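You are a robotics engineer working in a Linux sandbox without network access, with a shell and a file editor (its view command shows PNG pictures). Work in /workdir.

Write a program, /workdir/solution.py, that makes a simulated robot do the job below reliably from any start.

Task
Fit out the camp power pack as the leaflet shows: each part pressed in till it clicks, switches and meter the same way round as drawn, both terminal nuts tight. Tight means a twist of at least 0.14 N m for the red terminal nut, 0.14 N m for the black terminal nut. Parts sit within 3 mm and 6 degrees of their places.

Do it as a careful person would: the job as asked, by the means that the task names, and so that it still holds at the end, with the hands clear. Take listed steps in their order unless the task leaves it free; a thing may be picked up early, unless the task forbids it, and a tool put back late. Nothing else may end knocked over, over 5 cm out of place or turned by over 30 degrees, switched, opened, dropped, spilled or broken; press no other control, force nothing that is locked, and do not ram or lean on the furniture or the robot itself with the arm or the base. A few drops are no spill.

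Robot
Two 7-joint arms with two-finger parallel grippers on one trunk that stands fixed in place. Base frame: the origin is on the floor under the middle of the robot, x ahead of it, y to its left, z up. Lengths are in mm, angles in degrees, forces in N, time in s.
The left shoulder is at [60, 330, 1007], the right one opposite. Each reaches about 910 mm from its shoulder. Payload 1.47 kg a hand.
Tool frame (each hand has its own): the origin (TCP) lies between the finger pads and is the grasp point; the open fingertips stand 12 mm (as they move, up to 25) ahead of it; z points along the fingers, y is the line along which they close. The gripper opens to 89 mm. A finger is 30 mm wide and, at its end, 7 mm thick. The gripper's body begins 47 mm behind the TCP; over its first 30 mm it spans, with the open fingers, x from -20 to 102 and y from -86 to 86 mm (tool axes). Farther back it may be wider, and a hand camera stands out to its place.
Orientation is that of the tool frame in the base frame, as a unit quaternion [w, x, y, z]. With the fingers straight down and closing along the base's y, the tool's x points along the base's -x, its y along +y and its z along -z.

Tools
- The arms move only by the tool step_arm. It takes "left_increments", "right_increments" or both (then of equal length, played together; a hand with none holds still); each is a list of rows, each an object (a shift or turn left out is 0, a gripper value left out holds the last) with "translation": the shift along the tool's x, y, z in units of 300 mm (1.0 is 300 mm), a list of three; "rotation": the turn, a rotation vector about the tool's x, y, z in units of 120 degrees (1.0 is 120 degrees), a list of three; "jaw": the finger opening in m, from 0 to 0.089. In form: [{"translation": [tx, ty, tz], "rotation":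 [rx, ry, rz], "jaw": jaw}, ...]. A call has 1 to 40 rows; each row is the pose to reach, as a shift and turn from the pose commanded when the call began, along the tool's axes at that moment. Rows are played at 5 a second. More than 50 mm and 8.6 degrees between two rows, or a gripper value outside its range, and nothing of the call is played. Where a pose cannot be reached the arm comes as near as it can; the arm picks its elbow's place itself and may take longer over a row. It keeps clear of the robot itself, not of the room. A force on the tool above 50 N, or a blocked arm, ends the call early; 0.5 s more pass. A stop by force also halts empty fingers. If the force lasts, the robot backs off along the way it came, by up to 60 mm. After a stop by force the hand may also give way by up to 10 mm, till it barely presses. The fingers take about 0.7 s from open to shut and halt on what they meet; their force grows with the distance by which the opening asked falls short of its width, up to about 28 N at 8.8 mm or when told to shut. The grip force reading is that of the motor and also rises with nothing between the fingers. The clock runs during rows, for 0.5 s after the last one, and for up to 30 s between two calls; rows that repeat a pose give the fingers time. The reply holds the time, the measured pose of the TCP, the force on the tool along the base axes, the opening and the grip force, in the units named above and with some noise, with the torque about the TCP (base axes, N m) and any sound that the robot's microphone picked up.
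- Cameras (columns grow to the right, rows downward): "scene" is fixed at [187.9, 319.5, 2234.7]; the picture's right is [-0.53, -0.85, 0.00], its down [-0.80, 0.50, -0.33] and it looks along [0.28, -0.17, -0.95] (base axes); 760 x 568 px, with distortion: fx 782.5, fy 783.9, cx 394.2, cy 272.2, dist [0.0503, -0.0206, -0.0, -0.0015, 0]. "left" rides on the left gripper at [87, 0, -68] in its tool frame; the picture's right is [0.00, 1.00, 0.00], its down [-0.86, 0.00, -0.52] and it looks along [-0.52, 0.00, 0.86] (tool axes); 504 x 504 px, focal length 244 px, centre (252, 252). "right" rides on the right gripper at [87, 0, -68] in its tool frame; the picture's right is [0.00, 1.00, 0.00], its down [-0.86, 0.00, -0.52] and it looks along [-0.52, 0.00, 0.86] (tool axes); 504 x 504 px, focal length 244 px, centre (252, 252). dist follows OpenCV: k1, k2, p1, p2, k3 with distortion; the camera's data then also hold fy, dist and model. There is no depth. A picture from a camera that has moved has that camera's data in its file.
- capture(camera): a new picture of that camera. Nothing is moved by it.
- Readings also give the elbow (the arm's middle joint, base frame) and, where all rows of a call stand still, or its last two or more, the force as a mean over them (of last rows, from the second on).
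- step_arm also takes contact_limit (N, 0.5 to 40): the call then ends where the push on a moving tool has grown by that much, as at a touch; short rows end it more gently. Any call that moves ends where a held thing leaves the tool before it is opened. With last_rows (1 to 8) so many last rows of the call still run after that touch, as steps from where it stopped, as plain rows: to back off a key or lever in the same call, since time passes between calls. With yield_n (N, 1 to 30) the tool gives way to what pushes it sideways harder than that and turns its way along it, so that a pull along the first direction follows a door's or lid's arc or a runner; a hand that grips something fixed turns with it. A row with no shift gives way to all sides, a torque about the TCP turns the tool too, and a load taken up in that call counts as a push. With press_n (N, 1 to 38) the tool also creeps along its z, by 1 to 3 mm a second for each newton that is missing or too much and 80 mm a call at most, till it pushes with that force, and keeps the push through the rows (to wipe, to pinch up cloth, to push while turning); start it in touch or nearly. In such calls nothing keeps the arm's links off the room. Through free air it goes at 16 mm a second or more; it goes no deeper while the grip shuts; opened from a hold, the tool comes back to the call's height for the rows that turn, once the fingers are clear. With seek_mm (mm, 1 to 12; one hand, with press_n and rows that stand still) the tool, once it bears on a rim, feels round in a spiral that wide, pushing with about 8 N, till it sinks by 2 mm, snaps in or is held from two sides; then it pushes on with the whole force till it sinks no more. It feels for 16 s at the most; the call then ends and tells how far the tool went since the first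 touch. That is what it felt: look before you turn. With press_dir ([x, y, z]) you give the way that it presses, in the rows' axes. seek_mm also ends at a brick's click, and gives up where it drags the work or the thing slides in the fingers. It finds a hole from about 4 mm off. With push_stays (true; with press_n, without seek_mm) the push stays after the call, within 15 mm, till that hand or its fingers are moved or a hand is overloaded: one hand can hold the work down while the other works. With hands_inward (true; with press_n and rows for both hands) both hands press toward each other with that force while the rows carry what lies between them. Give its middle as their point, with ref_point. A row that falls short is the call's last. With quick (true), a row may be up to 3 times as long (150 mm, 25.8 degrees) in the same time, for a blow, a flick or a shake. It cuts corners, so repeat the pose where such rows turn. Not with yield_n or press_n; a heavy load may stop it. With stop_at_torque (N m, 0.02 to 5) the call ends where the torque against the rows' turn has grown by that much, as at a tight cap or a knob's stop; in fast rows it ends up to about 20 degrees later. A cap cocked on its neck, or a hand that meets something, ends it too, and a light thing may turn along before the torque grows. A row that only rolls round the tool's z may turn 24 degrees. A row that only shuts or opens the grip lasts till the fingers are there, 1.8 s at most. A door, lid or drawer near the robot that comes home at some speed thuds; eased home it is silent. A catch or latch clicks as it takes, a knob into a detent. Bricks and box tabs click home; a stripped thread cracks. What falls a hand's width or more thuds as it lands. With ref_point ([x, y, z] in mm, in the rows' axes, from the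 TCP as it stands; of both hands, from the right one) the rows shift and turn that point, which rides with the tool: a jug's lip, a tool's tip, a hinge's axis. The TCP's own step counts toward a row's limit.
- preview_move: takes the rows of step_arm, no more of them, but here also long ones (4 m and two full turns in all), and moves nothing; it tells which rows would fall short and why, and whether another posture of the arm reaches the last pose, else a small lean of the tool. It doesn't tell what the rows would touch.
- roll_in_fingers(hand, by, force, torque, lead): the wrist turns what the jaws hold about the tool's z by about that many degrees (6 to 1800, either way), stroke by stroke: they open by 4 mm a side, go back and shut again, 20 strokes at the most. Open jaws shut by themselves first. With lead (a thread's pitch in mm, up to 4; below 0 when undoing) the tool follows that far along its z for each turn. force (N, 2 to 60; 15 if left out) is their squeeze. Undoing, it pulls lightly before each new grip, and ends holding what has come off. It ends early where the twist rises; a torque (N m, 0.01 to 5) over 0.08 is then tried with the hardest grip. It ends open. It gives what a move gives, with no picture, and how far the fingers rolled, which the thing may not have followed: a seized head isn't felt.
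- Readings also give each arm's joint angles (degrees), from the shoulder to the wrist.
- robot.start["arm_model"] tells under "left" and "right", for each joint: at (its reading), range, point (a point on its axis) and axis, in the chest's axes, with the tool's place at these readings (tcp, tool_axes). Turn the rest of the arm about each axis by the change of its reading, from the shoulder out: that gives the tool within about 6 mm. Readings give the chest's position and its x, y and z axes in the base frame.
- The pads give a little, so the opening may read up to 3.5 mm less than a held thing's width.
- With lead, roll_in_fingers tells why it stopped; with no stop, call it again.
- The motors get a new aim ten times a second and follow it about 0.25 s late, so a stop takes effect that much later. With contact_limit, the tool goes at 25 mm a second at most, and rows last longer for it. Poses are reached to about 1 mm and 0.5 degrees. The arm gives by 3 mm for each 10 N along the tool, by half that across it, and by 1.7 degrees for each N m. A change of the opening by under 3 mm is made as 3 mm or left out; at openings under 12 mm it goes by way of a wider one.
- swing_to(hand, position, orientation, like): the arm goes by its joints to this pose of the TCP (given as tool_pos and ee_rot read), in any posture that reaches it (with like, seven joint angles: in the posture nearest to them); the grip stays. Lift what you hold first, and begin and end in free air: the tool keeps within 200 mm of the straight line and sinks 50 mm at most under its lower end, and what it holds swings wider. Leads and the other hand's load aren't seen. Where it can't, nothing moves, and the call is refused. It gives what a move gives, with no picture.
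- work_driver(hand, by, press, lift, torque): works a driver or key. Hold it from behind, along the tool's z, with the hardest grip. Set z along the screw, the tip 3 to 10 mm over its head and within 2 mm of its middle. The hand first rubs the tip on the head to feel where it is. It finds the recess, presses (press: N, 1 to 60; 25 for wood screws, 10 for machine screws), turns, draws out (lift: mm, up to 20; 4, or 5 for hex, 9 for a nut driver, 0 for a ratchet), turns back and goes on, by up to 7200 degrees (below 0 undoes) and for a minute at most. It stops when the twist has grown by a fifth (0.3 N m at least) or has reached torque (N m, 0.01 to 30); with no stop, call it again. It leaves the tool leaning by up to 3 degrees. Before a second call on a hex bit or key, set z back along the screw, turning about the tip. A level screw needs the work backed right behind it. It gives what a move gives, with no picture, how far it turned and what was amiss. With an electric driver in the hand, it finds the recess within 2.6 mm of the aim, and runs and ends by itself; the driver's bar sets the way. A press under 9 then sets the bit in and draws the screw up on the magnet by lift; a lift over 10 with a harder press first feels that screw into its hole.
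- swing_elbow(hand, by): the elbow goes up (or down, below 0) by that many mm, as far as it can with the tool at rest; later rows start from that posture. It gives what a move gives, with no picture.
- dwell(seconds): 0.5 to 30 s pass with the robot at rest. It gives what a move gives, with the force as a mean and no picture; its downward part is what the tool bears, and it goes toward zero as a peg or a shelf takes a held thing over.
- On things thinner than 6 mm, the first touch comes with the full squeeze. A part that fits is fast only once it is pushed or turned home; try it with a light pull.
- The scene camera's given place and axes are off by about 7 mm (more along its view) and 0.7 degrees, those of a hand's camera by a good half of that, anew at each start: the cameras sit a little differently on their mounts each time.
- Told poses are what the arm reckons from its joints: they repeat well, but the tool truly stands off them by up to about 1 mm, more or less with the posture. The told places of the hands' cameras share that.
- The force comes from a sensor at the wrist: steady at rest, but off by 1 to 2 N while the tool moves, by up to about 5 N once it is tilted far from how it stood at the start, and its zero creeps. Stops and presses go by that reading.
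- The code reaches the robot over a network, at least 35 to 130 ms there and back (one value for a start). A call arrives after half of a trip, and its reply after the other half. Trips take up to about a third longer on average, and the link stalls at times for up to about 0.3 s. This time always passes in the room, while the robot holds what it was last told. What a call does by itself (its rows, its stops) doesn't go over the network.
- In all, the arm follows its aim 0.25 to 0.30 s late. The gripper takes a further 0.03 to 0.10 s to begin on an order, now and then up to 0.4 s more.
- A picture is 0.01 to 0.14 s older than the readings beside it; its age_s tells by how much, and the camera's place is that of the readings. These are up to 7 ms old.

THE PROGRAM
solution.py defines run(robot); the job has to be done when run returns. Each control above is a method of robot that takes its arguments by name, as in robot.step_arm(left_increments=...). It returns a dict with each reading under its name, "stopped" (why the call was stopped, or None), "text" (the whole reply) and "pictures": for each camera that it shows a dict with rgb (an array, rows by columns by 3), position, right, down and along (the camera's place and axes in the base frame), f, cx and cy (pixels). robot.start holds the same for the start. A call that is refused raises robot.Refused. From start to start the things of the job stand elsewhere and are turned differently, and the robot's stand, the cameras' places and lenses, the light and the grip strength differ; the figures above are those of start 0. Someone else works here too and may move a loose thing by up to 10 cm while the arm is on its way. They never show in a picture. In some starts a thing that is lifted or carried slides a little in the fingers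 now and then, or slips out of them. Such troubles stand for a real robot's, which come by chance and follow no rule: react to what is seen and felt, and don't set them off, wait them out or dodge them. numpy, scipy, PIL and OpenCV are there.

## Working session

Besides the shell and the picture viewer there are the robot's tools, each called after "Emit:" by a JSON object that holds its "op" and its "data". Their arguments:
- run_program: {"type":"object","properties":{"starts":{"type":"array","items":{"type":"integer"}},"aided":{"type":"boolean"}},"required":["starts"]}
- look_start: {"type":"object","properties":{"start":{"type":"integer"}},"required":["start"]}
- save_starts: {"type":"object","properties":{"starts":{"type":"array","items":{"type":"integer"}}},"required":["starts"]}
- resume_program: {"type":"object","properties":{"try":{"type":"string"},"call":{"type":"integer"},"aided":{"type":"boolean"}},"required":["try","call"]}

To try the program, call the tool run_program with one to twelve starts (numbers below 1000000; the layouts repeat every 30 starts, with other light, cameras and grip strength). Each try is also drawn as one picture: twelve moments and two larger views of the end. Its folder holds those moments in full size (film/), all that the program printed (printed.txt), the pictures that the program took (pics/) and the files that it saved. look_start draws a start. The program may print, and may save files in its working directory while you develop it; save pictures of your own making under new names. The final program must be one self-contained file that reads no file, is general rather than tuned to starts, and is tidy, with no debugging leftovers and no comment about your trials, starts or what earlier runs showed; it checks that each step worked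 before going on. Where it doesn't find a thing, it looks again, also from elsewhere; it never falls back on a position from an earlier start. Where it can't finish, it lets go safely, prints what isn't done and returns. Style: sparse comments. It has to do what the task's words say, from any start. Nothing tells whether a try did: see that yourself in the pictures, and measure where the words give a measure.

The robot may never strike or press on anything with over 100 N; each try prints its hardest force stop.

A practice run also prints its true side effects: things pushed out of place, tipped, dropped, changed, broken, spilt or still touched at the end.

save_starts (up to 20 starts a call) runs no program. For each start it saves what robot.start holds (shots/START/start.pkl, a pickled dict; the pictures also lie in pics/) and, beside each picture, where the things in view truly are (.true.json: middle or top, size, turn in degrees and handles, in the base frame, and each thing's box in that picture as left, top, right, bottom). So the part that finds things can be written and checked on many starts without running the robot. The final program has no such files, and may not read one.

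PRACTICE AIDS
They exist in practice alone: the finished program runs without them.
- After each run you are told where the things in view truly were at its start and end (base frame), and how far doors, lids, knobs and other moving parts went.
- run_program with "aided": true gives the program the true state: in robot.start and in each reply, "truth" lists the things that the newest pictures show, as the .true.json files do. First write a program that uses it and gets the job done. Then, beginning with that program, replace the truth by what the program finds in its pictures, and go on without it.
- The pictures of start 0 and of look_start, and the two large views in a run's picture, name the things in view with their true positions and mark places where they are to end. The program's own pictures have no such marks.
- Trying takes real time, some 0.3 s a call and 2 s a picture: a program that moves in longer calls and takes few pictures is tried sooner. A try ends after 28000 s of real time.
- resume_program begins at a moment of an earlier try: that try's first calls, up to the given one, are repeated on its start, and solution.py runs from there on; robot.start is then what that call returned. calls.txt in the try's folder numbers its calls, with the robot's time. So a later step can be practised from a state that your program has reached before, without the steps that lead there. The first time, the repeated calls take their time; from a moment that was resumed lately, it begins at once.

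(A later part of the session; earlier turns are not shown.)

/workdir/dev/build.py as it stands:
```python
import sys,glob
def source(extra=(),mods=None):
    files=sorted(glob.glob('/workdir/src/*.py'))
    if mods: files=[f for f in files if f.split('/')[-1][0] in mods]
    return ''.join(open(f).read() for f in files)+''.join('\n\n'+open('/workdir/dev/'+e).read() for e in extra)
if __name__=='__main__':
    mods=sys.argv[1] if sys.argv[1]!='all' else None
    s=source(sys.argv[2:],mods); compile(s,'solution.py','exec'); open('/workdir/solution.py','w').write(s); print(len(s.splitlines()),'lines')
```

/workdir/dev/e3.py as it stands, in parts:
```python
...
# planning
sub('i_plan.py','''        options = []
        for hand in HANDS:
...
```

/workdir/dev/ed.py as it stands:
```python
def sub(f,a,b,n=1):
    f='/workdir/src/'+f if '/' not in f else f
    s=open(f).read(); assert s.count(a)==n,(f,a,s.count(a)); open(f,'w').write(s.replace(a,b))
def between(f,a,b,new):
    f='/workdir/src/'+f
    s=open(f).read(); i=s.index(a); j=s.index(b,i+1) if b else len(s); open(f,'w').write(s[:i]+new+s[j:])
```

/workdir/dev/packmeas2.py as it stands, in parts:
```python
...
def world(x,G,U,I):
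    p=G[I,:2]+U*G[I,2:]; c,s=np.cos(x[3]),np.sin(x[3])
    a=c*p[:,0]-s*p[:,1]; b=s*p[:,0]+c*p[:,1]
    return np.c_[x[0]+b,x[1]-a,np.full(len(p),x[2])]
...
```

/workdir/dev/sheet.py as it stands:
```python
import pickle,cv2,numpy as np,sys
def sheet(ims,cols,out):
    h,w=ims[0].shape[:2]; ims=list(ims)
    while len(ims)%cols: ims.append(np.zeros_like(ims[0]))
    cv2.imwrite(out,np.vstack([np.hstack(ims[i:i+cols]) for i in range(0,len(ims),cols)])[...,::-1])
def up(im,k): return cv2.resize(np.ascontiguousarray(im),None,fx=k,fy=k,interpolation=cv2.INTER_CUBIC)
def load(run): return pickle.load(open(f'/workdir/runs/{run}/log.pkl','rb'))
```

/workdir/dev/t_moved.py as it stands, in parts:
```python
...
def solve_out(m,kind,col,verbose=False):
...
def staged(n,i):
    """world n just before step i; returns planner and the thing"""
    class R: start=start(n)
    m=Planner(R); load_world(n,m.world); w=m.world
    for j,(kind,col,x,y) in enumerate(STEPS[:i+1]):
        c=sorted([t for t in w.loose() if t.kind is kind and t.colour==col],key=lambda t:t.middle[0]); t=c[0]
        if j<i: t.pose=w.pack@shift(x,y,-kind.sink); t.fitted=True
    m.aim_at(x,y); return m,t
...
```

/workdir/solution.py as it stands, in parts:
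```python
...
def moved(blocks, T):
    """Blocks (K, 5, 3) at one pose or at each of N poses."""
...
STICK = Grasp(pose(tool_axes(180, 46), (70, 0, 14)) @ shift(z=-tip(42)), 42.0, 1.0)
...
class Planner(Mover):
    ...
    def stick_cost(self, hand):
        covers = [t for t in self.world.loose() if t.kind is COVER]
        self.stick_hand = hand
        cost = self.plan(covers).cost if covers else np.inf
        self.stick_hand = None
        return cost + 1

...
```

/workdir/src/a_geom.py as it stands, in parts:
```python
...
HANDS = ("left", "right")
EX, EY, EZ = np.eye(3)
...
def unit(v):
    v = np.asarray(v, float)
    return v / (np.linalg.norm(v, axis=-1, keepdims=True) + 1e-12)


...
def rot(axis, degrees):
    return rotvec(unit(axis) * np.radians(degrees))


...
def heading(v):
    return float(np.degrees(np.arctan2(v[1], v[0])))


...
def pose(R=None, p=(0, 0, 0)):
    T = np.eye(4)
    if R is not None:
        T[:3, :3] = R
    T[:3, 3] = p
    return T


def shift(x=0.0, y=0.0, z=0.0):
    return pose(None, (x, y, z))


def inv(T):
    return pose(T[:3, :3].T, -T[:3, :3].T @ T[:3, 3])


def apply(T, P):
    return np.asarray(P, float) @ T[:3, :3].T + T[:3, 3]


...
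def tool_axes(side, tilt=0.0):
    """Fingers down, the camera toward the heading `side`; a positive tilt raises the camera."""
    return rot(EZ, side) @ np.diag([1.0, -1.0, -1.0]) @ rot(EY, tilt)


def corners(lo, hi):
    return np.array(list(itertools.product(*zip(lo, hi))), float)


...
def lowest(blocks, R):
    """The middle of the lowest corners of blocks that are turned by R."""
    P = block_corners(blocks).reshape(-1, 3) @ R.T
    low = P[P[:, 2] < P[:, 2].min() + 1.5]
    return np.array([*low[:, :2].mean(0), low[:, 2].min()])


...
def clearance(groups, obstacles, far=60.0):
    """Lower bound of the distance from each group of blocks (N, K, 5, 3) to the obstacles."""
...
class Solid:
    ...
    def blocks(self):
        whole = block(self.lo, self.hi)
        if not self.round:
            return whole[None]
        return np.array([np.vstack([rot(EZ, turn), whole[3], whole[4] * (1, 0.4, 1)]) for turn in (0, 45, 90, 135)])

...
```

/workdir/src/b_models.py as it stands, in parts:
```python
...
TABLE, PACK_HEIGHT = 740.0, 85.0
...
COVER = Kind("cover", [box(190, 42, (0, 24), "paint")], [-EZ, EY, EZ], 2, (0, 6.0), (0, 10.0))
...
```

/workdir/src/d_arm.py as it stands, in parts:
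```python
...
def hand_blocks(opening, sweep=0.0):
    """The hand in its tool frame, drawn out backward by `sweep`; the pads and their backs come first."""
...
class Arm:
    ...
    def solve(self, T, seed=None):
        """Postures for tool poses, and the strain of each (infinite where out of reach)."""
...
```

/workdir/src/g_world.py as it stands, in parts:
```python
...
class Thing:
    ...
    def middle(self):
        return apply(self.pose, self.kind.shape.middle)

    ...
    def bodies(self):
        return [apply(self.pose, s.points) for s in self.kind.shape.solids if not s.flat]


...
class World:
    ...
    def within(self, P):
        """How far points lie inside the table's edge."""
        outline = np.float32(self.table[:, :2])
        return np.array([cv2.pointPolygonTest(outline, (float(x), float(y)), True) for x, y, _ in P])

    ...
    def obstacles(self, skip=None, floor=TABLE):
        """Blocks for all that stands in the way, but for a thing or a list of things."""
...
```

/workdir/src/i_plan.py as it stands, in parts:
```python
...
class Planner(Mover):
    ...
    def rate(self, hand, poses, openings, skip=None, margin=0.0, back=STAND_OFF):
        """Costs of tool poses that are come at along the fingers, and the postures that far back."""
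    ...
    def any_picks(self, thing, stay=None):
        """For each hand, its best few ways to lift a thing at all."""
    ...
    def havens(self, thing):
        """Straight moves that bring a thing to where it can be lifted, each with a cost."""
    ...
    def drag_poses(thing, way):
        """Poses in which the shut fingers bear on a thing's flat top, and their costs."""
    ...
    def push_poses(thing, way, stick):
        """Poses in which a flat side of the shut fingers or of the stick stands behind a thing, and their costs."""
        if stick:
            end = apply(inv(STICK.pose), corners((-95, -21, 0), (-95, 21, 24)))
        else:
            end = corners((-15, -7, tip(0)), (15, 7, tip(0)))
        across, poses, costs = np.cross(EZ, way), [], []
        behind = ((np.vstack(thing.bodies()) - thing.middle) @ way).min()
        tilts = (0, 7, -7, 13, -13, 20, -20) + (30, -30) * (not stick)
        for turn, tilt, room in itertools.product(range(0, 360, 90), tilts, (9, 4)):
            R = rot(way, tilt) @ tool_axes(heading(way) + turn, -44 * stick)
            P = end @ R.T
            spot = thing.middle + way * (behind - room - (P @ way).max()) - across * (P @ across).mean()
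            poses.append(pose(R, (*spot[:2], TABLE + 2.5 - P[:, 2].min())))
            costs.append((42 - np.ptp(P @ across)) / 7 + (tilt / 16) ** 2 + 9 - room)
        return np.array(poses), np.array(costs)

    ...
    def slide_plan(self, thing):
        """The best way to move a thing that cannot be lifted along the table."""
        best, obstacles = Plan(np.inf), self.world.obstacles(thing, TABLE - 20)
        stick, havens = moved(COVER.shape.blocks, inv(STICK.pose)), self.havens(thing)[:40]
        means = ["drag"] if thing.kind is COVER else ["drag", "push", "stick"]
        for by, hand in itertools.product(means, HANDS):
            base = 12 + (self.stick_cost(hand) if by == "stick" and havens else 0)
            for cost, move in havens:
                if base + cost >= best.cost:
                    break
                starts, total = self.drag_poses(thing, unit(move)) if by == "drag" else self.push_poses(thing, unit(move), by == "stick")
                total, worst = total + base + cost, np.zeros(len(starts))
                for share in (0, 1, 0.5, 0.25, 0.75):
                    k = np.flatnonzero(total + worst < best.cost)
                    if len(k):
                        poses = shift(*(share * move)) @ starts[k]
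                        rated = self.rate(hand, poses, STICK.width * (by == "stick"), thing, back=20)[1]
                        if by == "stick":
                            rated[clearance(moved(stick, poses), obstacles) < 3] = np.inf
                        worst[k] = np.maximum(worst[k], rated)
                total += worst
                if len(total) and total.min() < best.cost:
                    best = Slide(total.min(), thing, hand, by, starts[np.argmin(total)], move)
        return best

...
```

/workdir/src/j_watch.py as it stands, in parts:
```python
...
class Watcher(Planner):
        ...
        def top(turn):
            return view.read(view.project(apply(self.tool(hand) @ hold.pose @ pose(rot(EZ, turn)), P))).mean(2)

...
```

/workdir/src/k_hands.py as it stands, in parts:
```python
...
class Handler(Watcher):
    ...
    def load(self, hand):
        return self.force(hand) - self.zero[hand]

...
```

```bash
cd /workdir/dev && export OMP_NUM_THREADS=1 OPENBLAS_NUM_THREADS=1 PYTHONPATH=.:$PYTHONPATH && cat /tmp/m0.txt /tmp/m2.txt | awk '{for(i=1;i<=NF;i++) if($i=="reach" && $(i+1)>815) print}' | sort -n | head -60; cat > t_92.py <<'EOF'
from t_moved import *
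m,t=staged(2,16); w=m.world; print(t,t.middle,heading(t.pose[:3,2]))
t.pose=shift(915-t.middle[0],239-t.middle[1])@t.pose
print('leaflet',w.leaflet[:3,3],heading(w.leaflet[:3,0]), apply(w.leaflet,corners((-218,0,0),(218,0,0))).round()[[0,-1]])
print('near',clearance(t.blocks()[None],w.obstacles(t,TABLE-100),100.))
print('picks',{h:[round(p.cost,1) for p in ps] for h,ps in m.any_picks(t).items()})
hv=m.havens(t); print('havens',len(hv),[(round(c,1),mv[:2].round()) for c,mv in hv[:8]])
for c,mv in hv[:3]:
    P,cost=m.drag_poses(t,unit(mv)); r=m.rate('left',P,0,t,back=20)[1]; print('drag',len(P),np.isfinite(r).sum(), np.isfinite(m.arms['left'].solve(P)[1]).sum())
print(solve_out(m,t.kind,t.colour)[:2])
EOF
python t_92.py
```

```text
6 0 3 black lighter outlet reach 854 near 100 [ 889. -536.] [537. 232.] r13>r4 1s
74 2 3 black lighter outlet reach 863 near 24 [878.  56.] [ 45. 224.] l13>l2 1s
104 2 18 clear cover reach 922 near 98 [978. 415.] [-314.  323.] FAIL 0s
368 10 1 black nut reach 818 near 10 [ 856. -141.] [ 91. 250.] r9>r2 1s
396 10 17 blue fuse reach 827 near 11 [834.  38.] [-88. 228.] l11>l3 3s
498 13 11 grey relay reach 867 near 17 [884.  58.] [ -9. 178.] l32-stick[  1. 240.]l8 13s
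562 15 9 red switch reach 850 near 100 [896. 484.] [-434.  192.] l14~>l4 6s
574 15 14 green fuse reach 868 near 17 [900. 111.] [-61. 196.] l28-stick[-62. 232.]l11>l4 4s
576 15 14 green fuse reach 865 near 22 [896. 106.] [-56. 191.] l28-stick[-62. 232.]l11>l4 5s
578 15 15 orange fuse reach 828 near 100 [854. 567.] [-516.  149.] l14>l3 3s
580 15 15 orange fuse reach 820 near 100 [852. 545.] [-494.  147.] l14>l3 3s
582 15 15 orange fuse reach 826 near 100 [834. 618.] [-568.  129.] l14>l3 3s
596 16 5 white volt meter reach 826 near 100 [ 813. -671.] [571. 157.] r8>r2 2s
810 22 3 black lighter outlet reach 863 near 70 [ 914. -205.] [254. 259.] r13>l2 1s
842 23 1 black nut reach 821 near 45 [ 868. -473.] [374. 162.] r10>r3 1s
862 23 13 yellow fuse reach 843 near 40 [903. 356.] [-455.  199.] l14>l3 3s
864 23 13 yellow fuse reach 820 near 12 [880. 319.] [-419.  176.] l13>l3 3s
872 23 18 clear cover reach 879 near 100 [937. 274.] [-373.  233.] l17-drag[-200.   -1.]l1 1s
874 23 18 clear cover reach 858 near 100 [916. 268.] [-367.  212.] l16-drag[-174.   99.]l1 1s
916 24 19 red key reach 824 near 30 [ 882. -271.] [271. 227.] r6 1s
928 26 6 blue switch reach 826 near 72 [886. 338.] [-239.  231.] l13>r3 3s
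942 26 13 yellow fuse reach 822 near 100 [869. 476.] [-376.  214.] l12>l4 2s
982 27 19 red key reach 832 near 52 [ 891. -313.] [312. 237.] r10 25s
red fuse [842.18 247.41 744.5 ] -62.70763729734558
leaflet [923.7   -1.31 745.68] -89.0754776913115 [[ 920.  217.  746.]
 [ 927. -219.  745.]]
near [-0.78]
picks {}
havens 27 [(np.float64(3.5), array([-138.,   80.])), (np.float64(4.9), array([-104.,   60.])), (np.float64(5.6), array([-40.,   0.])), (np.float64(5.6), array([-39., -10.])), (np.float64(5.8), array([-39.,  10.])), (np.float64(6.1), array([-77.,  21.])), (np.float64(6.2), array([-80.,   0.])), (np.float64(6.3), array([-77., -21.]))]
drag 96 0 1
drag 96 0 1
drag 96 0 1
(np.False_, 'FAIL')
```

```bash
cd /workdir/dev && export OMP_NUM_THREADS=1 OPENBLAS_NUM_THREADS=1 PYTHONPATH=.:$PYTHONPATH && cat > t_far.py <<'EOF'
from t_moved import *
if sys.argv[1]=='make':
    rng=np.random.default_rng(2); out=[]; total=0
    for n in range(30):
        if n==25: continue
        for i in range(20):
          for which in (0,):
            m,t=staged(n,i); w=m.world; T=t.pose
            for k in range(24):
                a=rng.uniform(0,360); d=rng.uniform(40,100); X=shift(*(rot(EZ,a)@EX*d))@T
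                t.pose=X
                if w.within([t.middle])[0]<25 or clearance(t.blocks()[None],w.obstacles(t,TABLE-100))[0]<-2: continue
                total+=1
                reach=min(np.linalg.norm((t.middle-m.arms[h].shoulder)[:2]) for h in HANDS)
                near=clearance(t.blocks()[None],w.obstacles(t,TABLE-100),100.)[0]
                if reach>835 or near<8: out.append((n,i,X,reach,near))
    m,t=staged(2,16); out.append((2,16,shift(915-t.middle[0],239-t.middle[1])@t.pose,860,-1))
    pickle.dump((out,total),open('/tmp/far.pkl','wb')); print(len(out),total,sum(o[3]>835 for o in out))
else:
    out,total=pickle.load(open('/tmp/far.pkl','rb'))
    if sys.argv[1]=='far': idx=[k for k,o in enumerate(out) if o[3]>835][int(sys.argv[2])::int(sys.argv[3])]
    elif sys.argv[1]=='near': idx=[k for k,o in enumerate(out) if o[3]<=835][int(sys.argv[2])::int(sys.argv[3])]
    else: idx=map(int,sys.argv[2:])
    for k in idx:
        n,i,X,reach,near=out[k]; m,t=staged(n,i); t.pose=X; t0=time.time(); rel=apply(inv(m.world.pack),t.middle)[:2].round(); at=t.middle[:2].round()
        ok,txt,p=solve_out(m,t.kind,t.colour)
        print(k,n,i,t,f'reach {reach:.0f} near {near:.0f}',at,rel,txt,f'{time.time()-t0:.0f}s',flush=True)
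EOF
python t_far.py make; (timeout 560 python t_far.py far 0 2 > /tmp/f0.txt 2>&1 & timeout 560 python t_far.py far 1 2 > /tmp/f1.txt 2>&1; wait); cat /tmp/f0.txt /tmp/f1.txt | wc -l; grep -h FAIL /tmp/f0.txt /tmp/f1.txt | sort -n
```

```text
1264 8972 118
118
143 2 16 red fuse reach 871 near 12 [929. 270.] [-169.  274.] FAIL 3s
149 2 18 clear cover reach 895 near 62 [954. 378.] [-277.  299.] FAIL 0s
152 2 18 clear cover reach 914 near 35 [973. 352.] [-251.  318.] FAIL 0s
153 2 18 clear cover reach 926 near 73 [984. 390.] [-289.  329.] FAIL 0s
155 2 18 clear cover reach 901 near 37 [961. 353.] [-252.  305.] FAIL 0s
157 2 18 clear cover reach 905 near 100 [961. 418.] [-317.  306.] FAIL 0s
458 10 17 blue fuse reach 861 near 2 [899. 135.] [-185.  293.] FAIL 2s
555 13 6 blue switch reach 886 near -0 [911.  81.] [-31. 205.] l31-stickgrey relay[ -52. -193.]FAIL 4s
556 13 6 blue switch reach 882 near 0 [918. 126.] [-77. 212.] FAIL 2s
558 13 6 blue switch reach 843 near 2 [836.  -1.] [ 51. 131.] FAIL 6s
559 13 6 blue switch reach 864 near 12 [865.  17.] [ 32. 160.] FAIL 4s
560 13 6 blue switch reach 868 near 13 [907. 139.] [-90. 201.] FAIL 1s
561 13 6 blue switch reach 874 near -1 [871.   4.] [ 46. 166.] FAIL 4s
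571 13 11 grey relay reach 901 near 6 [927. -81.] [130. 222.] FAIL 2s
678 15 13 yellow fuse reach 878 near 11 [937. 364.] [-314.  232.] FAIL 2s
684 15 14 green fuse reach 898 near 8 [912.  47.] [  3. 208.] FAIL 1s
687 15 14 green fuse reach 883 near 1 [917. 116.] [-65. 212.] FAIL 1s
696 15 14 green fuse reach 898 near 5 [915.  56.] [ -6. 210.] FAIL 1s
994 23 1 black nut reach 908 near 7 [ 959. -460.] [360. 253.] FAIL 2s
996 23 1 black nut reach 919 near 6 [ 976. -405.] [305. 270.] FAIL 0s
997 23 1 black nut reach 926 near 11 [ 982. -415.] [316. 276.] FAIL 0s
1090 24 14 green fuse reach 861 near 4 [912. 207.] [-207.  258.] FAIL 1s
1263 2 16 red fuse reach 860 near -1 [915. 239.] [-138.  260.] FAIL 3s
```

```bash
cd /workdir/dev && export OMP_NUM_THREADS=1 OPENBLAS_NUM_THREADS=1 PYTHONPATH=.:$PYTHONPATH && cat > t_92.py <<'EOF'
from t_moved import *
out,total=pickle.load(open('/tmp/far.pkl','rb'))
for k in (1263,143,149,152,153,155,157,458,555,556,558,559,560,561,571,678,684,687,696,994,996,997,1090):
    n,i,X,reach,near=out[k]; m,t=staged(n,i); t.pose=X; w=m.world
    hv=m.havens(t); P=np.vstack(t.bodies()); top=P[P[:,2]>P[:,2].max()-.3]; flat=not(len(top) < 4 or np.linalg.svd(top - top.mean(0))[1][1] < 5 * np.sqrt(len(top)))
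    spot=top.mean(0); res=[]
    if t.kind is COVER: spot=min([spot+s*t.pose[:3,0] for s in (-75,75)],key=lambda p:np.linalg.norm(p-m.arms['left'].shoulder))
    for hand in HANDS:
      for lean in (26,36,46,54,62,70):
        poses=np.array([pose(R,spot-lowest(hand_blocks(0.0)[:2],R)) for R in [tool_axes(s,l) for s in range(0,360,10) for l in (lean,-lean)]])
        r=m.rate(hand,poses,0,t,back=20)[1]; ik=np.isfinite(m.arms[hand].solve(poses)[1]).sum()
        if ik: res.append(f'{hand[0]}{lean}:{np.isfinite(r).sum()}/{ik}')
    print(k,t,f'{reach:.0f}','havens',len(hv),'flat',flat,' '.join(res),flush=True)
EOF
python t_92.py > /tmp/o92.txt 2>&1 & timeout 500 python t_far.py near 0 5 > /tmp/n0.txt 2>&1; wait; cat /tmp/o92.txt; wc -l /tmp/n0.txt; grep FAIL /tmp/n0.txt; grep -n "def lowest" -A8 ../src/*.py; grep -n "def tool_axes" -A8 ../src/*.py; cat x_drag.py | head -40
```

```text
1263 red fuse 860 havens 27 flat True l46:0/7 l54:0/12 l62:0/12 l70:1/14
143 red fuse 871 havens 18 flat True l54:0/8 l62:0/11 l70:0/10
149 clear cover 895 havens 9 flat True 
152 clear cover 914 havens 5 flat True 
153 clear cover 926 havens 7 flat True 
155 clear cover 901 havens 6 flat True 
157 clear cover 905 havens 11 flat True 
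458 blue fuse 861 havens 20 flat True l46:0/7 l54:0/11 l62:0/13 l70:0/12
555 blue switch 886 havens 4 flat False l54:0/8 l62:0/11 l70:0/10
556 blue switch 882 havens 5 flat False l46:0/5 l54:0/12 l62:0/11 l70:0/12
558 blue switch 843 havens 5 flat False l36:0/11 l46:0/15 l54:0/19 l62:0/18 l70:0/17 r36:0/11 r46:0/15 r54:0/17 r62:0/18 r70:0/17
559 blue switch 864 havens 4 flat False l46:0/13 l54:0/13 l62:0/17 l70:0/15 r46:0/7 r54:0/12 r62:0/13 r70:0/12
560 blue switch 868 havens 5 flat False l46:0/11 l54:0/13 l62:0/14 l70:0/13
561 blue switch 874 havens 7 flat False l46:0/9 l54:0/13 l62:0/13 l70:0/13 r46:0/7 r54:0/11 r62:0/13 r70:0/12
571 grey relay 901 havens 15 flat True 
678 yellow fuse 878 havens 23 flat True l54:3/5 l62:5/9 l70:2/8
684 green fuse 898 havens 4 flat True 
687 green fuse 883 havens 6 flat True l54:0/4 l62:0/8 l70:0/6
696 green fuse 898 havens 3 flat True 
994 black nut 908 havens 14 flat True 
996 black nut 919 havens 0 flat True 
997 black nut 926 havens 0 flat True 
1090 green fuse 861 havens 2 flat True l46:0/11 l54:0/13 l62:0/14 l70:0/13
151 /tmp/n0.txt
824 19 1 black nut reach 364 near -1 [ 360. -123.] [173. -44.] FAIL 31s
../src/a_geom.py:121:def lowest(blocks, R):
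../src/a_geom.py-122-    """The middle of the lowest corners of blocks that are turned by R."""
../src/a_geom.py-123-    P = block_corners(blocks).reshape(-1, 3) @ R.T
../src/a_geom.py-124-    low = P[P[:, 2] < P[:, 2].min() + 1.5]
../src/a_geom.py-125-    return np.array([*low[:, :2].mean(0), low[:, 2].min()])
../src/a_geom.py-126-
../src/a_geom.py-127-
../src/a_geom.py-128-def first_hit(blocks, origin, directions):
../src/a_geom.py-129-    """Ray parameter at which each ray first enters one of the blocks."""
../src/a_geom.py:91:def tool_axes(side, tilt=0.0):
../src/a_geom.py-92-    """Fingers down, the camera toward the heading `side`; a positive tilt raises the camera."""
../src/a_geom.py-93-    return rot(EZ, side) @ np.diag([1.0, -1.0, -1.0]) @ rot(EY, tilt)
../src/a_geom.py-94-
../src/a_geom.py-95-
../src/a_geom.py-96-def corners(lo, hi):
../src/a_geom.py-97-    return np.array(list(itertools.product(*zip(lo, hi))), float)
../src/a_geom.py-98-
../src/a_geom.py-99-
def raw(m, hand, d, n=1, hold=0, **kw):
    t = m.tool(hand)[:3, :3].T @ np.array(d, float) / 300
    rows = [dict(translation=(t * k / n).tolist()) for k in range(1, n + 1)]
    return m.call("step_arm", **{hand + "_increments": rows + rows[-1:] * hold}, **kw)


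def run(robot):
    m = Planner(robot)
    P = world1(m)
    try:
        for h, name, lean, d in (("left", "green switch", 0, (0, 70, 0)), ("left", "red switch", 28, (0, 70, 0)), ("left", "blue fuse", 0, (0, 70, 0)), 
                                 ("right", "blue USB outlet", 28, (0, -70, 0)), ("right", "red key", 0, (0, -40, 0))):
            t = P[name]
            m.jaws(h, 0)
            R = tool_axes(0, lean)
            c = block_corners(hand_blocks(0.0)[:2]).reshape(-1, 3) @ R.T
            low = c[c[:, 2] < c[:, 2].min() + 0.5].mean(0)
            top = max(b[:, 2].max() for b in t.bodies())
            goal = pose(R, np.r_[t.middle[:2], top] - low)
            m.travel(h, shift(z=25) @ goal)
            raw(m, h, (0, 0, -32), n=8, contact_limit=3)
            note(name, "over top", m.tool(h)[2, 3] - goal[2, 3])
            raw(m, h, (0, 0, -2.0), hold=2)
            raw(m, h, np.array(d) / 2, n=5, hold=2)
            raw(m, h, np.array(d) / 2, n=5, hold=2)
            raw(m, h, (0, 0, 40), n=2)
            t.pose = shift(*d) @ t.pose
            m.picture(h)
        h, t = "left", P["clear cover"]
        m.park("right")
        along = t.pose[:3, 0] * np.sign(t.pose[1, 0])
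        R = tool_axes(heading(-along), 46)
        m.jaws(h, 60)
        goal = pose(R, t.middle * (1, 1, 0) + 70 * along + (TABLE + 14) * EZ) @ shift(z=-tip(42))
        m.travel(h, goal @ shift(z=-75))
        m.picture(h)
        m.line(h, goal, 60, contact_limit=5)
        m.jaws(h, 30)
        m.world.things.remove(t)
        m.held[h] = Hold(t, inv(m.tool(h)) @ t.pose, 42)
```

```bash
cd /workdir/dev && export OMP_NUM_THREADS=1 && cat > endsheet.py <<'EOF'
from sheet import *
import glob,json,os
ims=[]
for run in sorted(glob.glob(f'/workdir/runs/{sys.argv[1]}_start*')):
    f=sorted(glob.glob(run+'/film/*.png'))[-1]; im=cv2.imread(f)[...,::-1]
    hsv=cv2.cvtColor(np.ascontiguousarray(im),cv2.COLOR_RGB2HSV)
    m=((hsv[...,1]>150)&(hsv[...,2]>90)&((hsv[...,0]<5)|(hsv[...,0]>172))).astype(np.float32)
    s=cv2.GaussianBlur(m,(0,0),22); y,x=np.unravel_index(s.argmax(),s.shape); h=im.shape[0]*95//568
    y=np.clip(y-h//4,h,im.shape[0]-h); x=np.clip(x-h//4,h,im.shape[1]-h)
    c=cv2.resize(np.ascontiguousarray(im[y-h:y+h,x-h:x+h]),(400,400),interpolation=cv2.INTER_CUBIC); cv2.putText(c,run.split('_')[-1],(4,20),0,.7,(255,255,0),2); ims.append(c)
print(im.shape); sheet(ims,4,'/tmp/end.png')
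EOF
PYTHONPATH=. python endsheet.py 038
```

```text
Traceback (most recent call last):
  File "/workdir/dev/endsheet.py", line 1, in <module>
    from sheet import *
  File "/workdir/dev/sheet.py", line 1, in <module>
    import pickle,cv2,numpy as np,sys
ModuleNotFoundError: No module named 'cv2'
```

View /tmp/end.png

```text
The path /tmp/end.png does not exist. Please provide a valid path.
```

```bash
cd /workdir/dev && export OMP_NUM_THREADS=1 && PYTHONPATH=.:$PYTHONPATH python endsheet.py 038
```

```text
(400, 640, 3)
```

View /tmp/end.png

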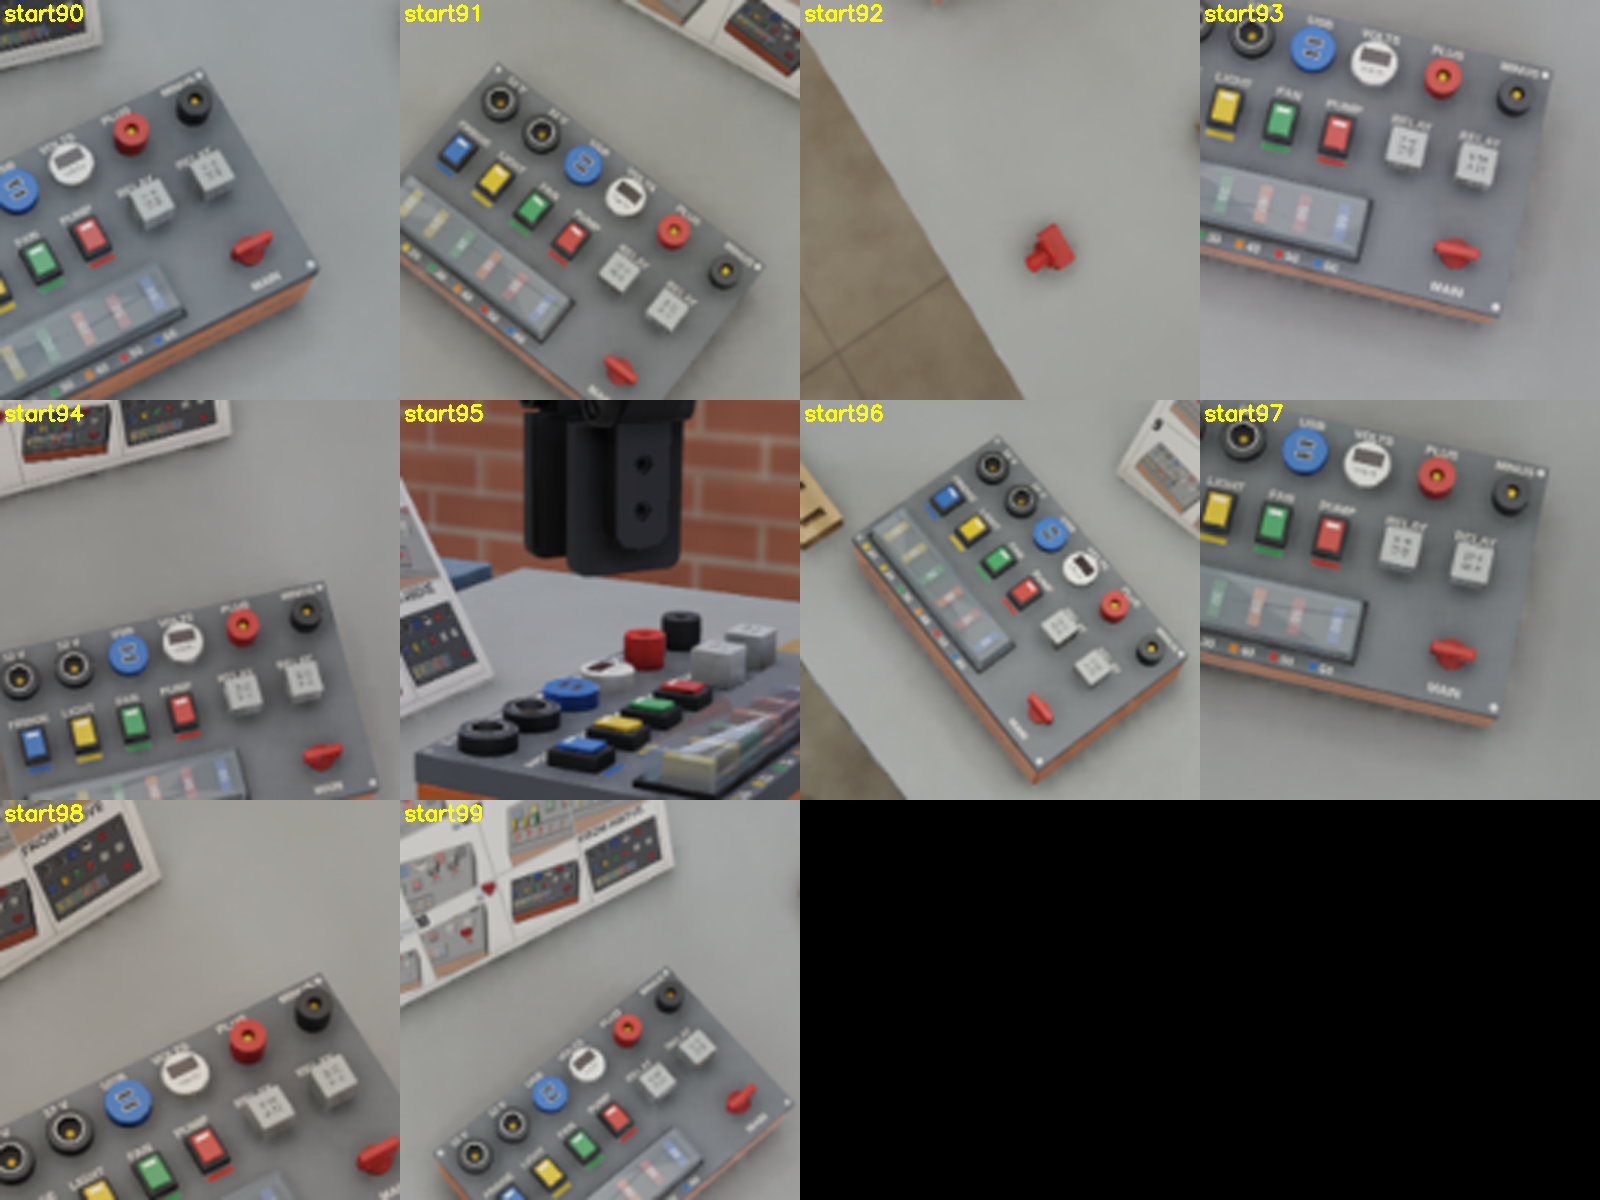

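```bash
cd /workdir/dev && export OMP_NUM_THREADS=1 && PYTHONPATH=.:$PYTHONPATH python - <<'EOF'
from sheet import *
ims=[cv2.imread(f'/workdir/runs/038_start{n}/film.png')[600:,:,::-1] for n in (95,98)]
sheet(ims,1,'/tmp/end.png')
EOF
```

```text
(no output)
```

View /tmp/end.png

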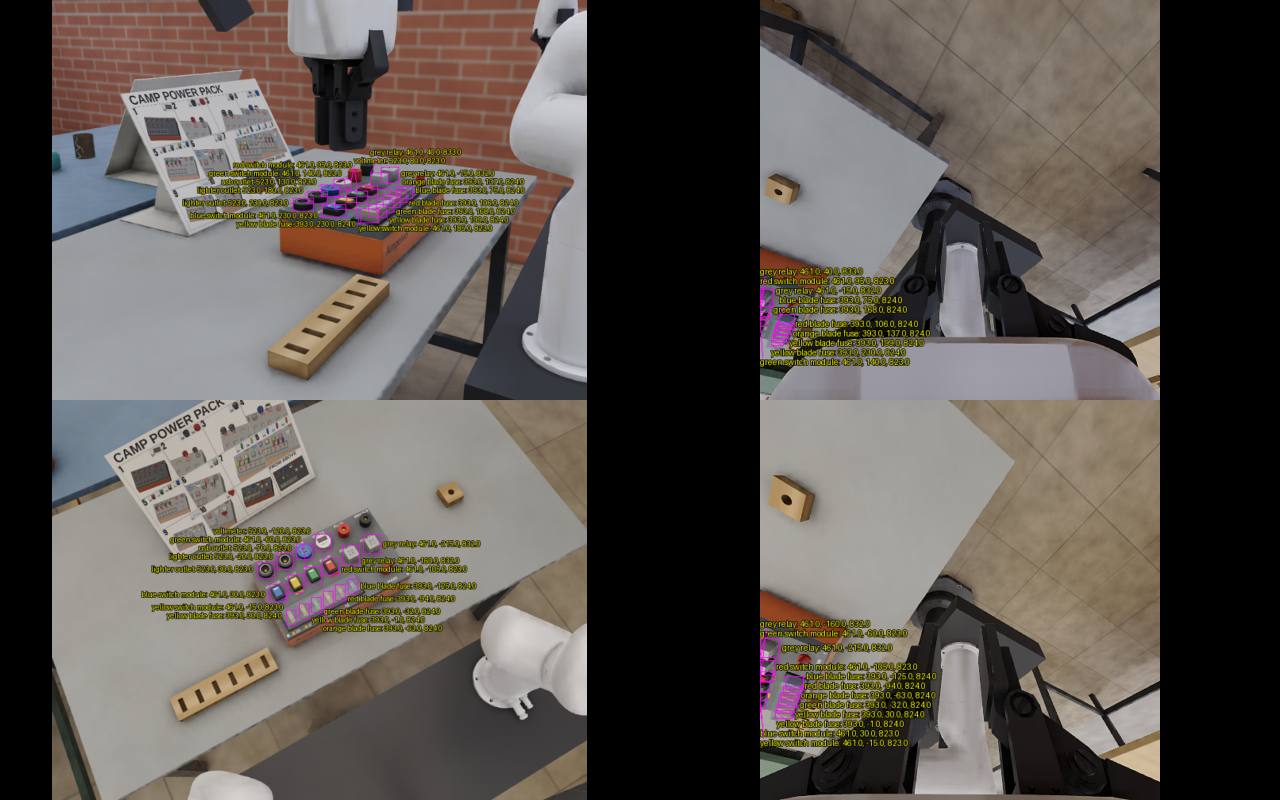

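```bash
cd /workdir/dev && export OMP_NUM_THREADS=1 && PYTHONPATH=.:$PYTHONPATH python - <<'EOF'
from sheet import *
import glob
a,b=[cv2.imread(sorted(glob.glob(f'/workdir/runs/038_start{n}/film/*.png'))[-1])[...,::-1] for n in (95,98)]
sheet([up(a[130:290,260:460],3),up(b[100:260,240:440],3)],2,'/tmp/end.png')
EOF
```

```text
(no output)
```

View /tmp/end.png

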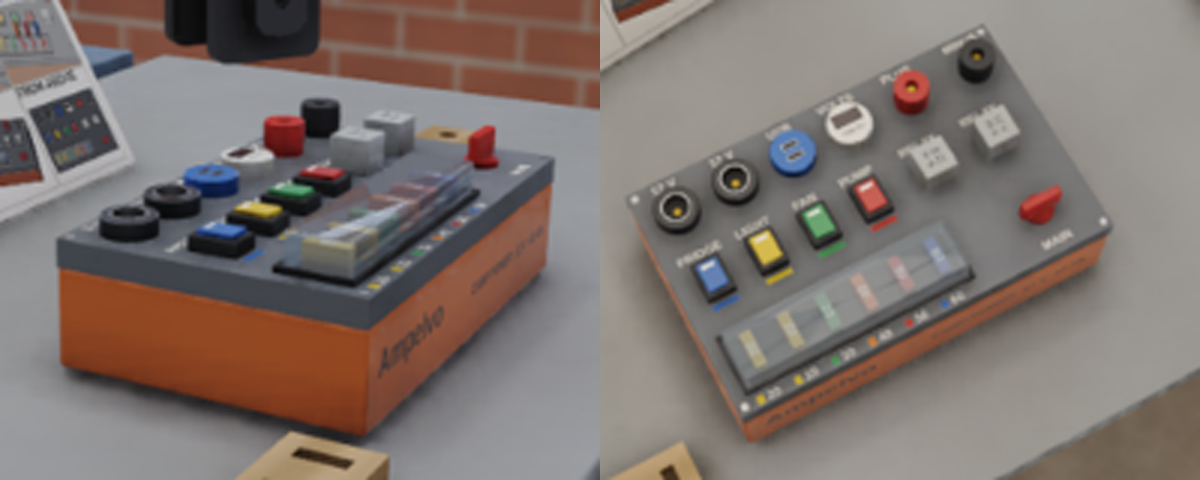

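```bash
cd /workdir/dev && cp ../solution.py /tmp/solution_038.py && cp ../solution.py ./solution_038.txt && export OMP_NUM_THREADS=1 OPENBLAS_NUM_THREADS=1 PYTHONPATH=.:$PYTHONPATH && cat > t_92.py <<'EOF'
from t_moved import *
out,total=pickle.load(open('/tmp/far.pkl','rb'))
stick=moved(COVER.shape.blocks, inv(STICK.pose))
end = apply(inv(STICK.pose), corners((-95, -21, 0), (-95, 21, 24)))
for k in (1263,143,458,555,556,558,559,560,561,571,678,684,687,696,994,1090):
    n,i,X,reach,near=out[k]; m,t=staged(n,i); t.pose=X; w=m.world; obstacles=w.obstacles(t,TABLE-20)
    hv=m.havens(t); res=[]
    for hand in HANDS:
        sc=m.stick_cost(hand)
        if not np.isfinite(sc): res.append(f'{hand[0]} nostick'); continue
        tot=np.zeros(4,int); good=[]
        for c,mv in hv[:40]:
            way=unit(mv); across=np.cross(EZ,way); behind=((np.vstack(t.bodies())-t.middle)@way).min(); poses=[]; tags=[]
            for turn,tilt,pitch,off in itertools.product(range(0,360,90),(0,13,-13,25,-25),(0,12,-12,24,-24),(0,10,-10)):
                R=rot(across,pitch)@rot(way,tilt)@tool_axes(heading(way)+turn,-44); P=end@R.T
                spot=t.middle+way*(behind-4-(P@way).max())-across*((P@across).mean()+off)
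                poses.append(pose(R,(*spot[:2],TABLE+2.5-P[:,2].min()))); tags.append((turn,tilt,pitch,off))
            poses=np.array(poses); a=clearance(moved(stick,poses),obstacles)>=3; kk=np.flatnonzero(a)
            if not len(kk): continue
            b=np.isfinite(m.rate(hand,poses[kk],42.,t,back=20)[1]); kk=kk[b]
            if len(kk):
                e=shift(*mv)@poses[kk]; kk=kk[np.isfinite(m.rate(hand,e,42.,t,back=20)[1])&(clearance(moved(stick,e),obstacles)>=3)]
            good+=[(mv[:2].round().tolist(),tags[j]) for j in kk]
        good.sort(key=lambda g:abs(g[1][1])+abs(g[1][2])+abs(g[1][3]))
        res.append(f'{hand[0]} sc {sc:.0f} n={len(good)} {good[:2]}')
    print(k,t,f'{reach:.0f}','havens',len(hv),' | '.join(res),flush=True)
EOF
timeout 550 python t_92.py
```

```text
1263 red fuse 860 havens 27 l sc 17 n=41 [([-77.0, -21.0], (0, 13, 0, 0)), ([-40.0, 0.0], (0, 0, 12, 10))] | r sc 17 n=0 []
143 red fuse 871 havens 18 l sc 17 n=126 [([-270.0, 73.0], (0, 0, 12, 0)), ([-138.0, 80.0], (0, 0, 12, 0))] | r sc 17 n=0 []
458 blue fuse 861 havens 20 l sc 3 n=6 [([-173.0, 100.0], (0, 25, 24, 10)), ([-139.0, 80.0], (0, 25, 24, 10))] | r sc 11 n=0 []
555 blue switch 886 havens 4 l sc 10 n=2 [([-73.0, -270.0], (270, 13, -12, 10)), ([-73.0, -270.0], (270, 13, -24, 10))] | r sc 13 n=3 [([-73.0, -270.0], (0, 25, 12, 0)), ([-73.0, -270.0], (0, 25, 12, 10))]
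556 blue switch 882 havens 5 l sc 10 n=4 [([-51.0, 193.0], (0, -25, 24, -10)), ([-61.0, 232.0], (0, -25, 24, -10))] | r sc 13 n=0 []
558 blue switch 843 havens 5 l sc 10 n=9 [([-1.0, -200.0], (270, 0, -24, 0)), ([-1.0, -200.0], (270, 0, -24, 10))] | r sc 13 n=34 [([-1.0, -280.0], (270, 0, 0, 0)), ([-1.0, -200.0], (270, 0, 0, 0))]
559 blue switch 864 havens 4 l sc 10 n=14 [([-1.0, -240.0], (270, 13, -12, 0)), ([-1.0, -200.0], (270, 13, -12, 0))] | r sc 13 n=49 [([-1.0, -200.0], (270, 0, 12, 0)), ([-1.0, -240.0], (270, 13, 0, 0))]
560 blue switch 868 havens 5 l sc 10 n=60 [([-41.0, 155.0], (90, 0, 12, -10)), ([-51.0, 193.0], (90, 0, 12, -10))] | r sc 13 n=0 []
561 blue switch 874 havens 7 l sc 10 n=23 [([-63.0, -232.0], (270, 0, -24, 0)), ([-52.0, -193.0], (270, 13, 12, 0))] | r sc 13 n=129 [([-1.0, -200.0], (270, 0, 12, 0)), ([-1.0, -200.0], (270, 13, 0, 0))]
571 grey relay 901 havens 15 l sc 9 n=0 [] | r sc 12 n=3 [([-208.0, -119.0], (0, -13, 24, -10)), ([-243.0, -139.0], (0, -13, 24, -10))]
678 yellow fuse 878 havens 23 l sc 7 n=68 [([-116.0, 31.0], (0, 0, 12, 10)), ([-77.0, 21.0], (0, 0, 12, 10))] | r sc 10 n=0 []
684 green fuse 898 havens 4 l sc 7 n=31 [([-72.0, 270.0], (90, 0, 24, 0)), ([-62.0, 232.0], (90, 0, 24, 0))] | r sc 10 n=11 [([-72.0, -270.0], (0, 25, 12, 0)), ([-72.0, -270.0], (270, 13, 24, 0))]
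687 green fuse 883 havens 6 l sc 7 n=54 [([-62.0, 232.0], (90, 0, 12, -10)), ([-72.0, 270.0], (90, 0, 12, -10))] | r sc 10 n=0 []
696 green fuse 898 havens 3 l sc 7 n=23 [([-62.0, 232.0], (90, 0, 24, 0)), ([-72.0, 270.0], (0, -25, 0, 0))] | r sc 10 n=4 [([-72.0, -270.0], (0, 25, 12, 0)), ([-72.0, -270.0], (270, 13, 24, 0))]
994 black nut 908 havens 14 l sc 15 n=0 [] | r sc 15 n=12 [([-120.0, -0.0], (0, 0, 12, -10)), ([-80.0, -0.0], (0, 0, 12, -10))]
1090 green fuse 861 havens 2 l sc 6 n=0 [] | r sc 10 n=0 []
```

```bash
cd /workdir/dev && export OMP_NUM_THREADS=1 OPENBLAS_NUM_THREADS=1 PYTHONPATH=.:$PYTHONPATH && cat > /tmp/e.py <<'EOF'
from ed import sub
sub('i_plan.py','''        behind = ((np.vstack(thing.bodies()) - thing.middle) @ way).min()
        tilts = (0, 7, -7, 13, -13, 20, -20) + (30, -30) * (not stick)
        for turn, tilt, room in itertools.product(range(0, 360, 90), tilts, (9, 4)):
            R = rot(way, tilt) @ tool_axes(heading(way) + turn, -44 * stick)
            P = end @ R.T
            spot = thing.middle + way * (behind - room - (P @ way).max()) - across * (P @ across).mean()
            poses.append(pose(R, (*spot[:2], TABLE + 2.5 - P[:, 2].min())))
            costs.append((42 - np.ptp(P @ across)) / 7 + (tilt / 16) ** 2 + 9 - room)
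''','''        body = np.vstack(thing.bodies()) - thing.middle
        behind, height = (body @ way).min(), np.ptp(body[:, 2])
        tilts = (0, 7, -7, 13, -13, 20, -20) + (30, -30) * (not stick)
        slants = [(0, 0)] + list(itertools.product((12, 24), (0, 10, -10))) * stick
        for turn, tilt, room, (lean, aside) in itertools.product(range(0, 360, 90), tilts, (9, 4), slants):
            R = rot(across, lean) @ rot(way, tilt) @ tool_axes(heading(way) + turn, -44 * stick)
            P = end @ R.T
            back = room + height * np.tan(np.radians(lean)) + (P @ way).max()
            spot = thing.middle + way * (behind - back) - across * ((P @ across).mean() + aside)
            poses.append(pose(R, (*spot[:2], TABLE + 2.5 - P[:, 2].min())))
            costs.append((42 - np.ptp(P @ across)) / 7 + (tilt / 16) ** 2 + 9 - room + lean / 3 + abs(aside) / 3)
''')
sub('i_plan.py','''                    k = np.flatnonzero(total + worst < best.cost)
                    if len(k):
                        poses = shift(*(share * move)) @ starts[k]
                        rated = self.rate(hand, poses, STICK.width * (by == "stick"), thing, back=20)[1]
                        if by == "stick":
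                            rated[clearance(moved(stick, poses), obstacles) < 3] = np.inf
                        worst[k] = np.maximum(worst[k], rated)
''','''                    poses, k = shift(*(share * move)) @ starts, np.flatnonzero(total + worst < best.cost)
                    if len(k) and by == "stick":
                        worst[k[clearance(moved(stick, poses[k]), obstacles) < 3]] = np.inf
                        k = k[np.isfinite(worst[k])]
                    if len(k):
                        rated = self.rate(hand, poses[k], STICK.width * (by == "stick"), thing, back=20)[1]
                        worst[k] = np.maximum(worst[k], rated)
''')
EOF
python /tmp/e.py && (timeout 550 python t_far.py k 1263 143 458 555 556 558 559 560 > /tmp/g0.txt 2>&1 & timeout 550 python t_far.py k 561 571 678 684 687 696 994 996 997 1090 > /tmp/g1.txt 2>&1; wait); cat /tmp/g0.txt /tmp/g1.txt
```

```text
1263 2 16 red fuse reach 860 near -1 [915. 239.] [-138.  260.] l44-stick[-39. -10.]l15>l3 7s
143 2 16 red fuse reach 871 near 12 [929. 270.] [-169.  274.] l57-stick[-232.   62.]l4 5s
458 10 17 blue fuse reach 861 near 2 [899. 135.] [-185.  293.] l33-stick[-243.  140.]l3 3s
555 13 6 blue switch reach 886 near -0 [911.  81.] [-31. 205.] l31-stickgrey relay[ -52. -193.]l54-stick[ -73. -270.]r10~>r3 9s
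556 13 6 blue switch reach 882 near 0 [918. 126.] [-77. 212.] FAIL 1s
558 13 6 blue switch reach 843 near 2 [836.  -1.] [ 51. 131.] l39-stickgrey relay[ -52. -193.]l34-stick[  1. 280.]l12>r3 12s
559 13 6 blue switch reach 864 near 12 [865.  17.] [ 32. 160.] FAIL 4s
560 13 6 blue switch reach 868 near 13 [907. 139.] [-90. 201.] l38-stick[-41. 155.]l13>r3 5s
561 13 6 blue switch reach 874 near -1 [871.   4.] [ 46. 166.] FAIL 6s
571 13 11 grey relay reach 901 near 6 [927. -81.] [130. 222.] r42-stick[-208. -119.]r3 5s
678 15 13 yellow fuse reach 878 near 11 [937. 364.] [-314.  232.] l30-stick[-116.   31.]l11>l4 6s
684 15 14 green fuse reach 898 near 8 [912.  47.] [  3. 208.] l32-stick[-72. 270.]l11>l4 5s
687 15 14 green fuse reach 883 near 1 [917. 116.] [-65. 212.] l35-stick[-62. 232.]l12>l4 4s
696 15 14 green fuse reach 898 near 5 [915.  56.] [ -6. 210.] l32-stick[-72. 270.]l11>l4 4s
994 23 1 black nut reach 908 near 7 [ 959. -460.] [360. 253.] r47-stick[-116.  -31.]r5 3s
996 23 1 black nut reach 919 near 6 [ 976. -405.] [305. 270.] FAIL 0s
997 23 1 black nut reach 926 near 11 [ 982. -415.] [316. 276.] FAIL 0s
1090 24 14 green fuse reach 861 near 4 [912. 207.] [-207.  258.] FAIL 1s
```

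```bash
cd /workdir && export OMP_NUM_THREADS=1 OPENBLAS_NUM_THREADS=1 && python dev/build.py all log.py x_trace.py && python dev/chk.py
```

```text
2979 lines
undefined set()
self attrs set()
unused [] [] ['noted']
longest 388
```

Emit:
{"op": "run_program", "data": {"starts": [92]}}

```text
start 92: the program ran to its end; ended at 2288 s after 1403 calls; force stops 0; side effects: none; picture: runs/039_start92/film.png
truly, at the start (base frame, mm): yellow blade fuse middle [483.0, 386.0, 744.0], turned 54.0 degrees; yellow blade fuse middle [646.0, 456.0, 744.0], turned 67.0 degrees; green blade fuse middle [592.0, 582.0, 744.0], turned -109.0 degrees; orange blade fuse middle [489.0, 462.0, 744.0], turned 0.0 degrees; red blade fuse middle [842.0, 247.0, 744.0], turned 118.0 degrees; blue blade fuse middle [730.0, 369.0, 744.0], turned 128.0 degrees; blue switch module middle [711.0, 534.0, 751.0], turned -1.0 degrees; yellow switch module middle [731.0, 622.0, 751.0], turned 12.0 degrees; green switch module middle [487.0, 123.0, 751.0], turned -125.0 degrees; red switch module middle [493.0, 237.0, 751.0], turned -75.0 degrees; lighter outlet middle [489.0, 27.0, 754.0], turned -103.0 degrees; lighter outlet middle [837.0, 5.0, 754.0], turned -178.0 degrees; usb outlet middle [603.0, -210.0, 754.0], turned -10.0 degrees; volt meter middle [499.0, -104.0, 754.0], turned 132.0 degrees; grey relay middle [713.0, -375.0, 754.0], turned 76.0 degrees; grey relay middle [638.0, -273.0, 754.0], turned -142.0 degrees
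truly, at the end (base frame, mm): yellow blade fuse middle [593.0, 199.0, 824.0], turned 90.0 degrees; yellow blade fuse middle [593.0, 230.0, 824.0], turned 90.0 degrees; green blade fuse middle [593.0, 168.0, 824.0], turned 91.0 degrees; orange blade fuse middle [593.0, 137.0, 824.0], turned 90.0 degrees; red blade fuse middle [593.0, 106.0, 824.0], turned 91.0 degrees; blue blade fuse middle [593.0, 75.0, 824.0], turned 90.0 degrees; blue switch module middle [661.0, 230.0, 823.0], turned -90.0 degrees; yellow switch module middle [661.0, 185.0, 823.0], turned -90.0 degrees; green switch module middle [661.0, 140.0, 823.0], turned -90.0 degrees; red switch module middle [661.0, 95.0, 823.0], turned -90.0 degrees; lighter outlet middle [723.0, 230.0, 823.0], turned -104.0 degrees; lighter outlet middle [723.0, 180.0, 823.0], turned 147.0 degrees; usb outlet middle [723.0, 130.0, 823.0], turned 90.0 degrees; volt meter middle [723.0, 80.0, 823.0], turned -90.0 degrees; grey relay middle [661.0, 40.0, 832.0], turned 0.0 degrees; grey relay middle [661.0, -15.0, 832.0], turned -180.0 degrees
blue switch: the blue switch slid in the fingers
red fuse: the fingers did not close as expected on the red fuse
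All parts are fitted.
real time 2622
```

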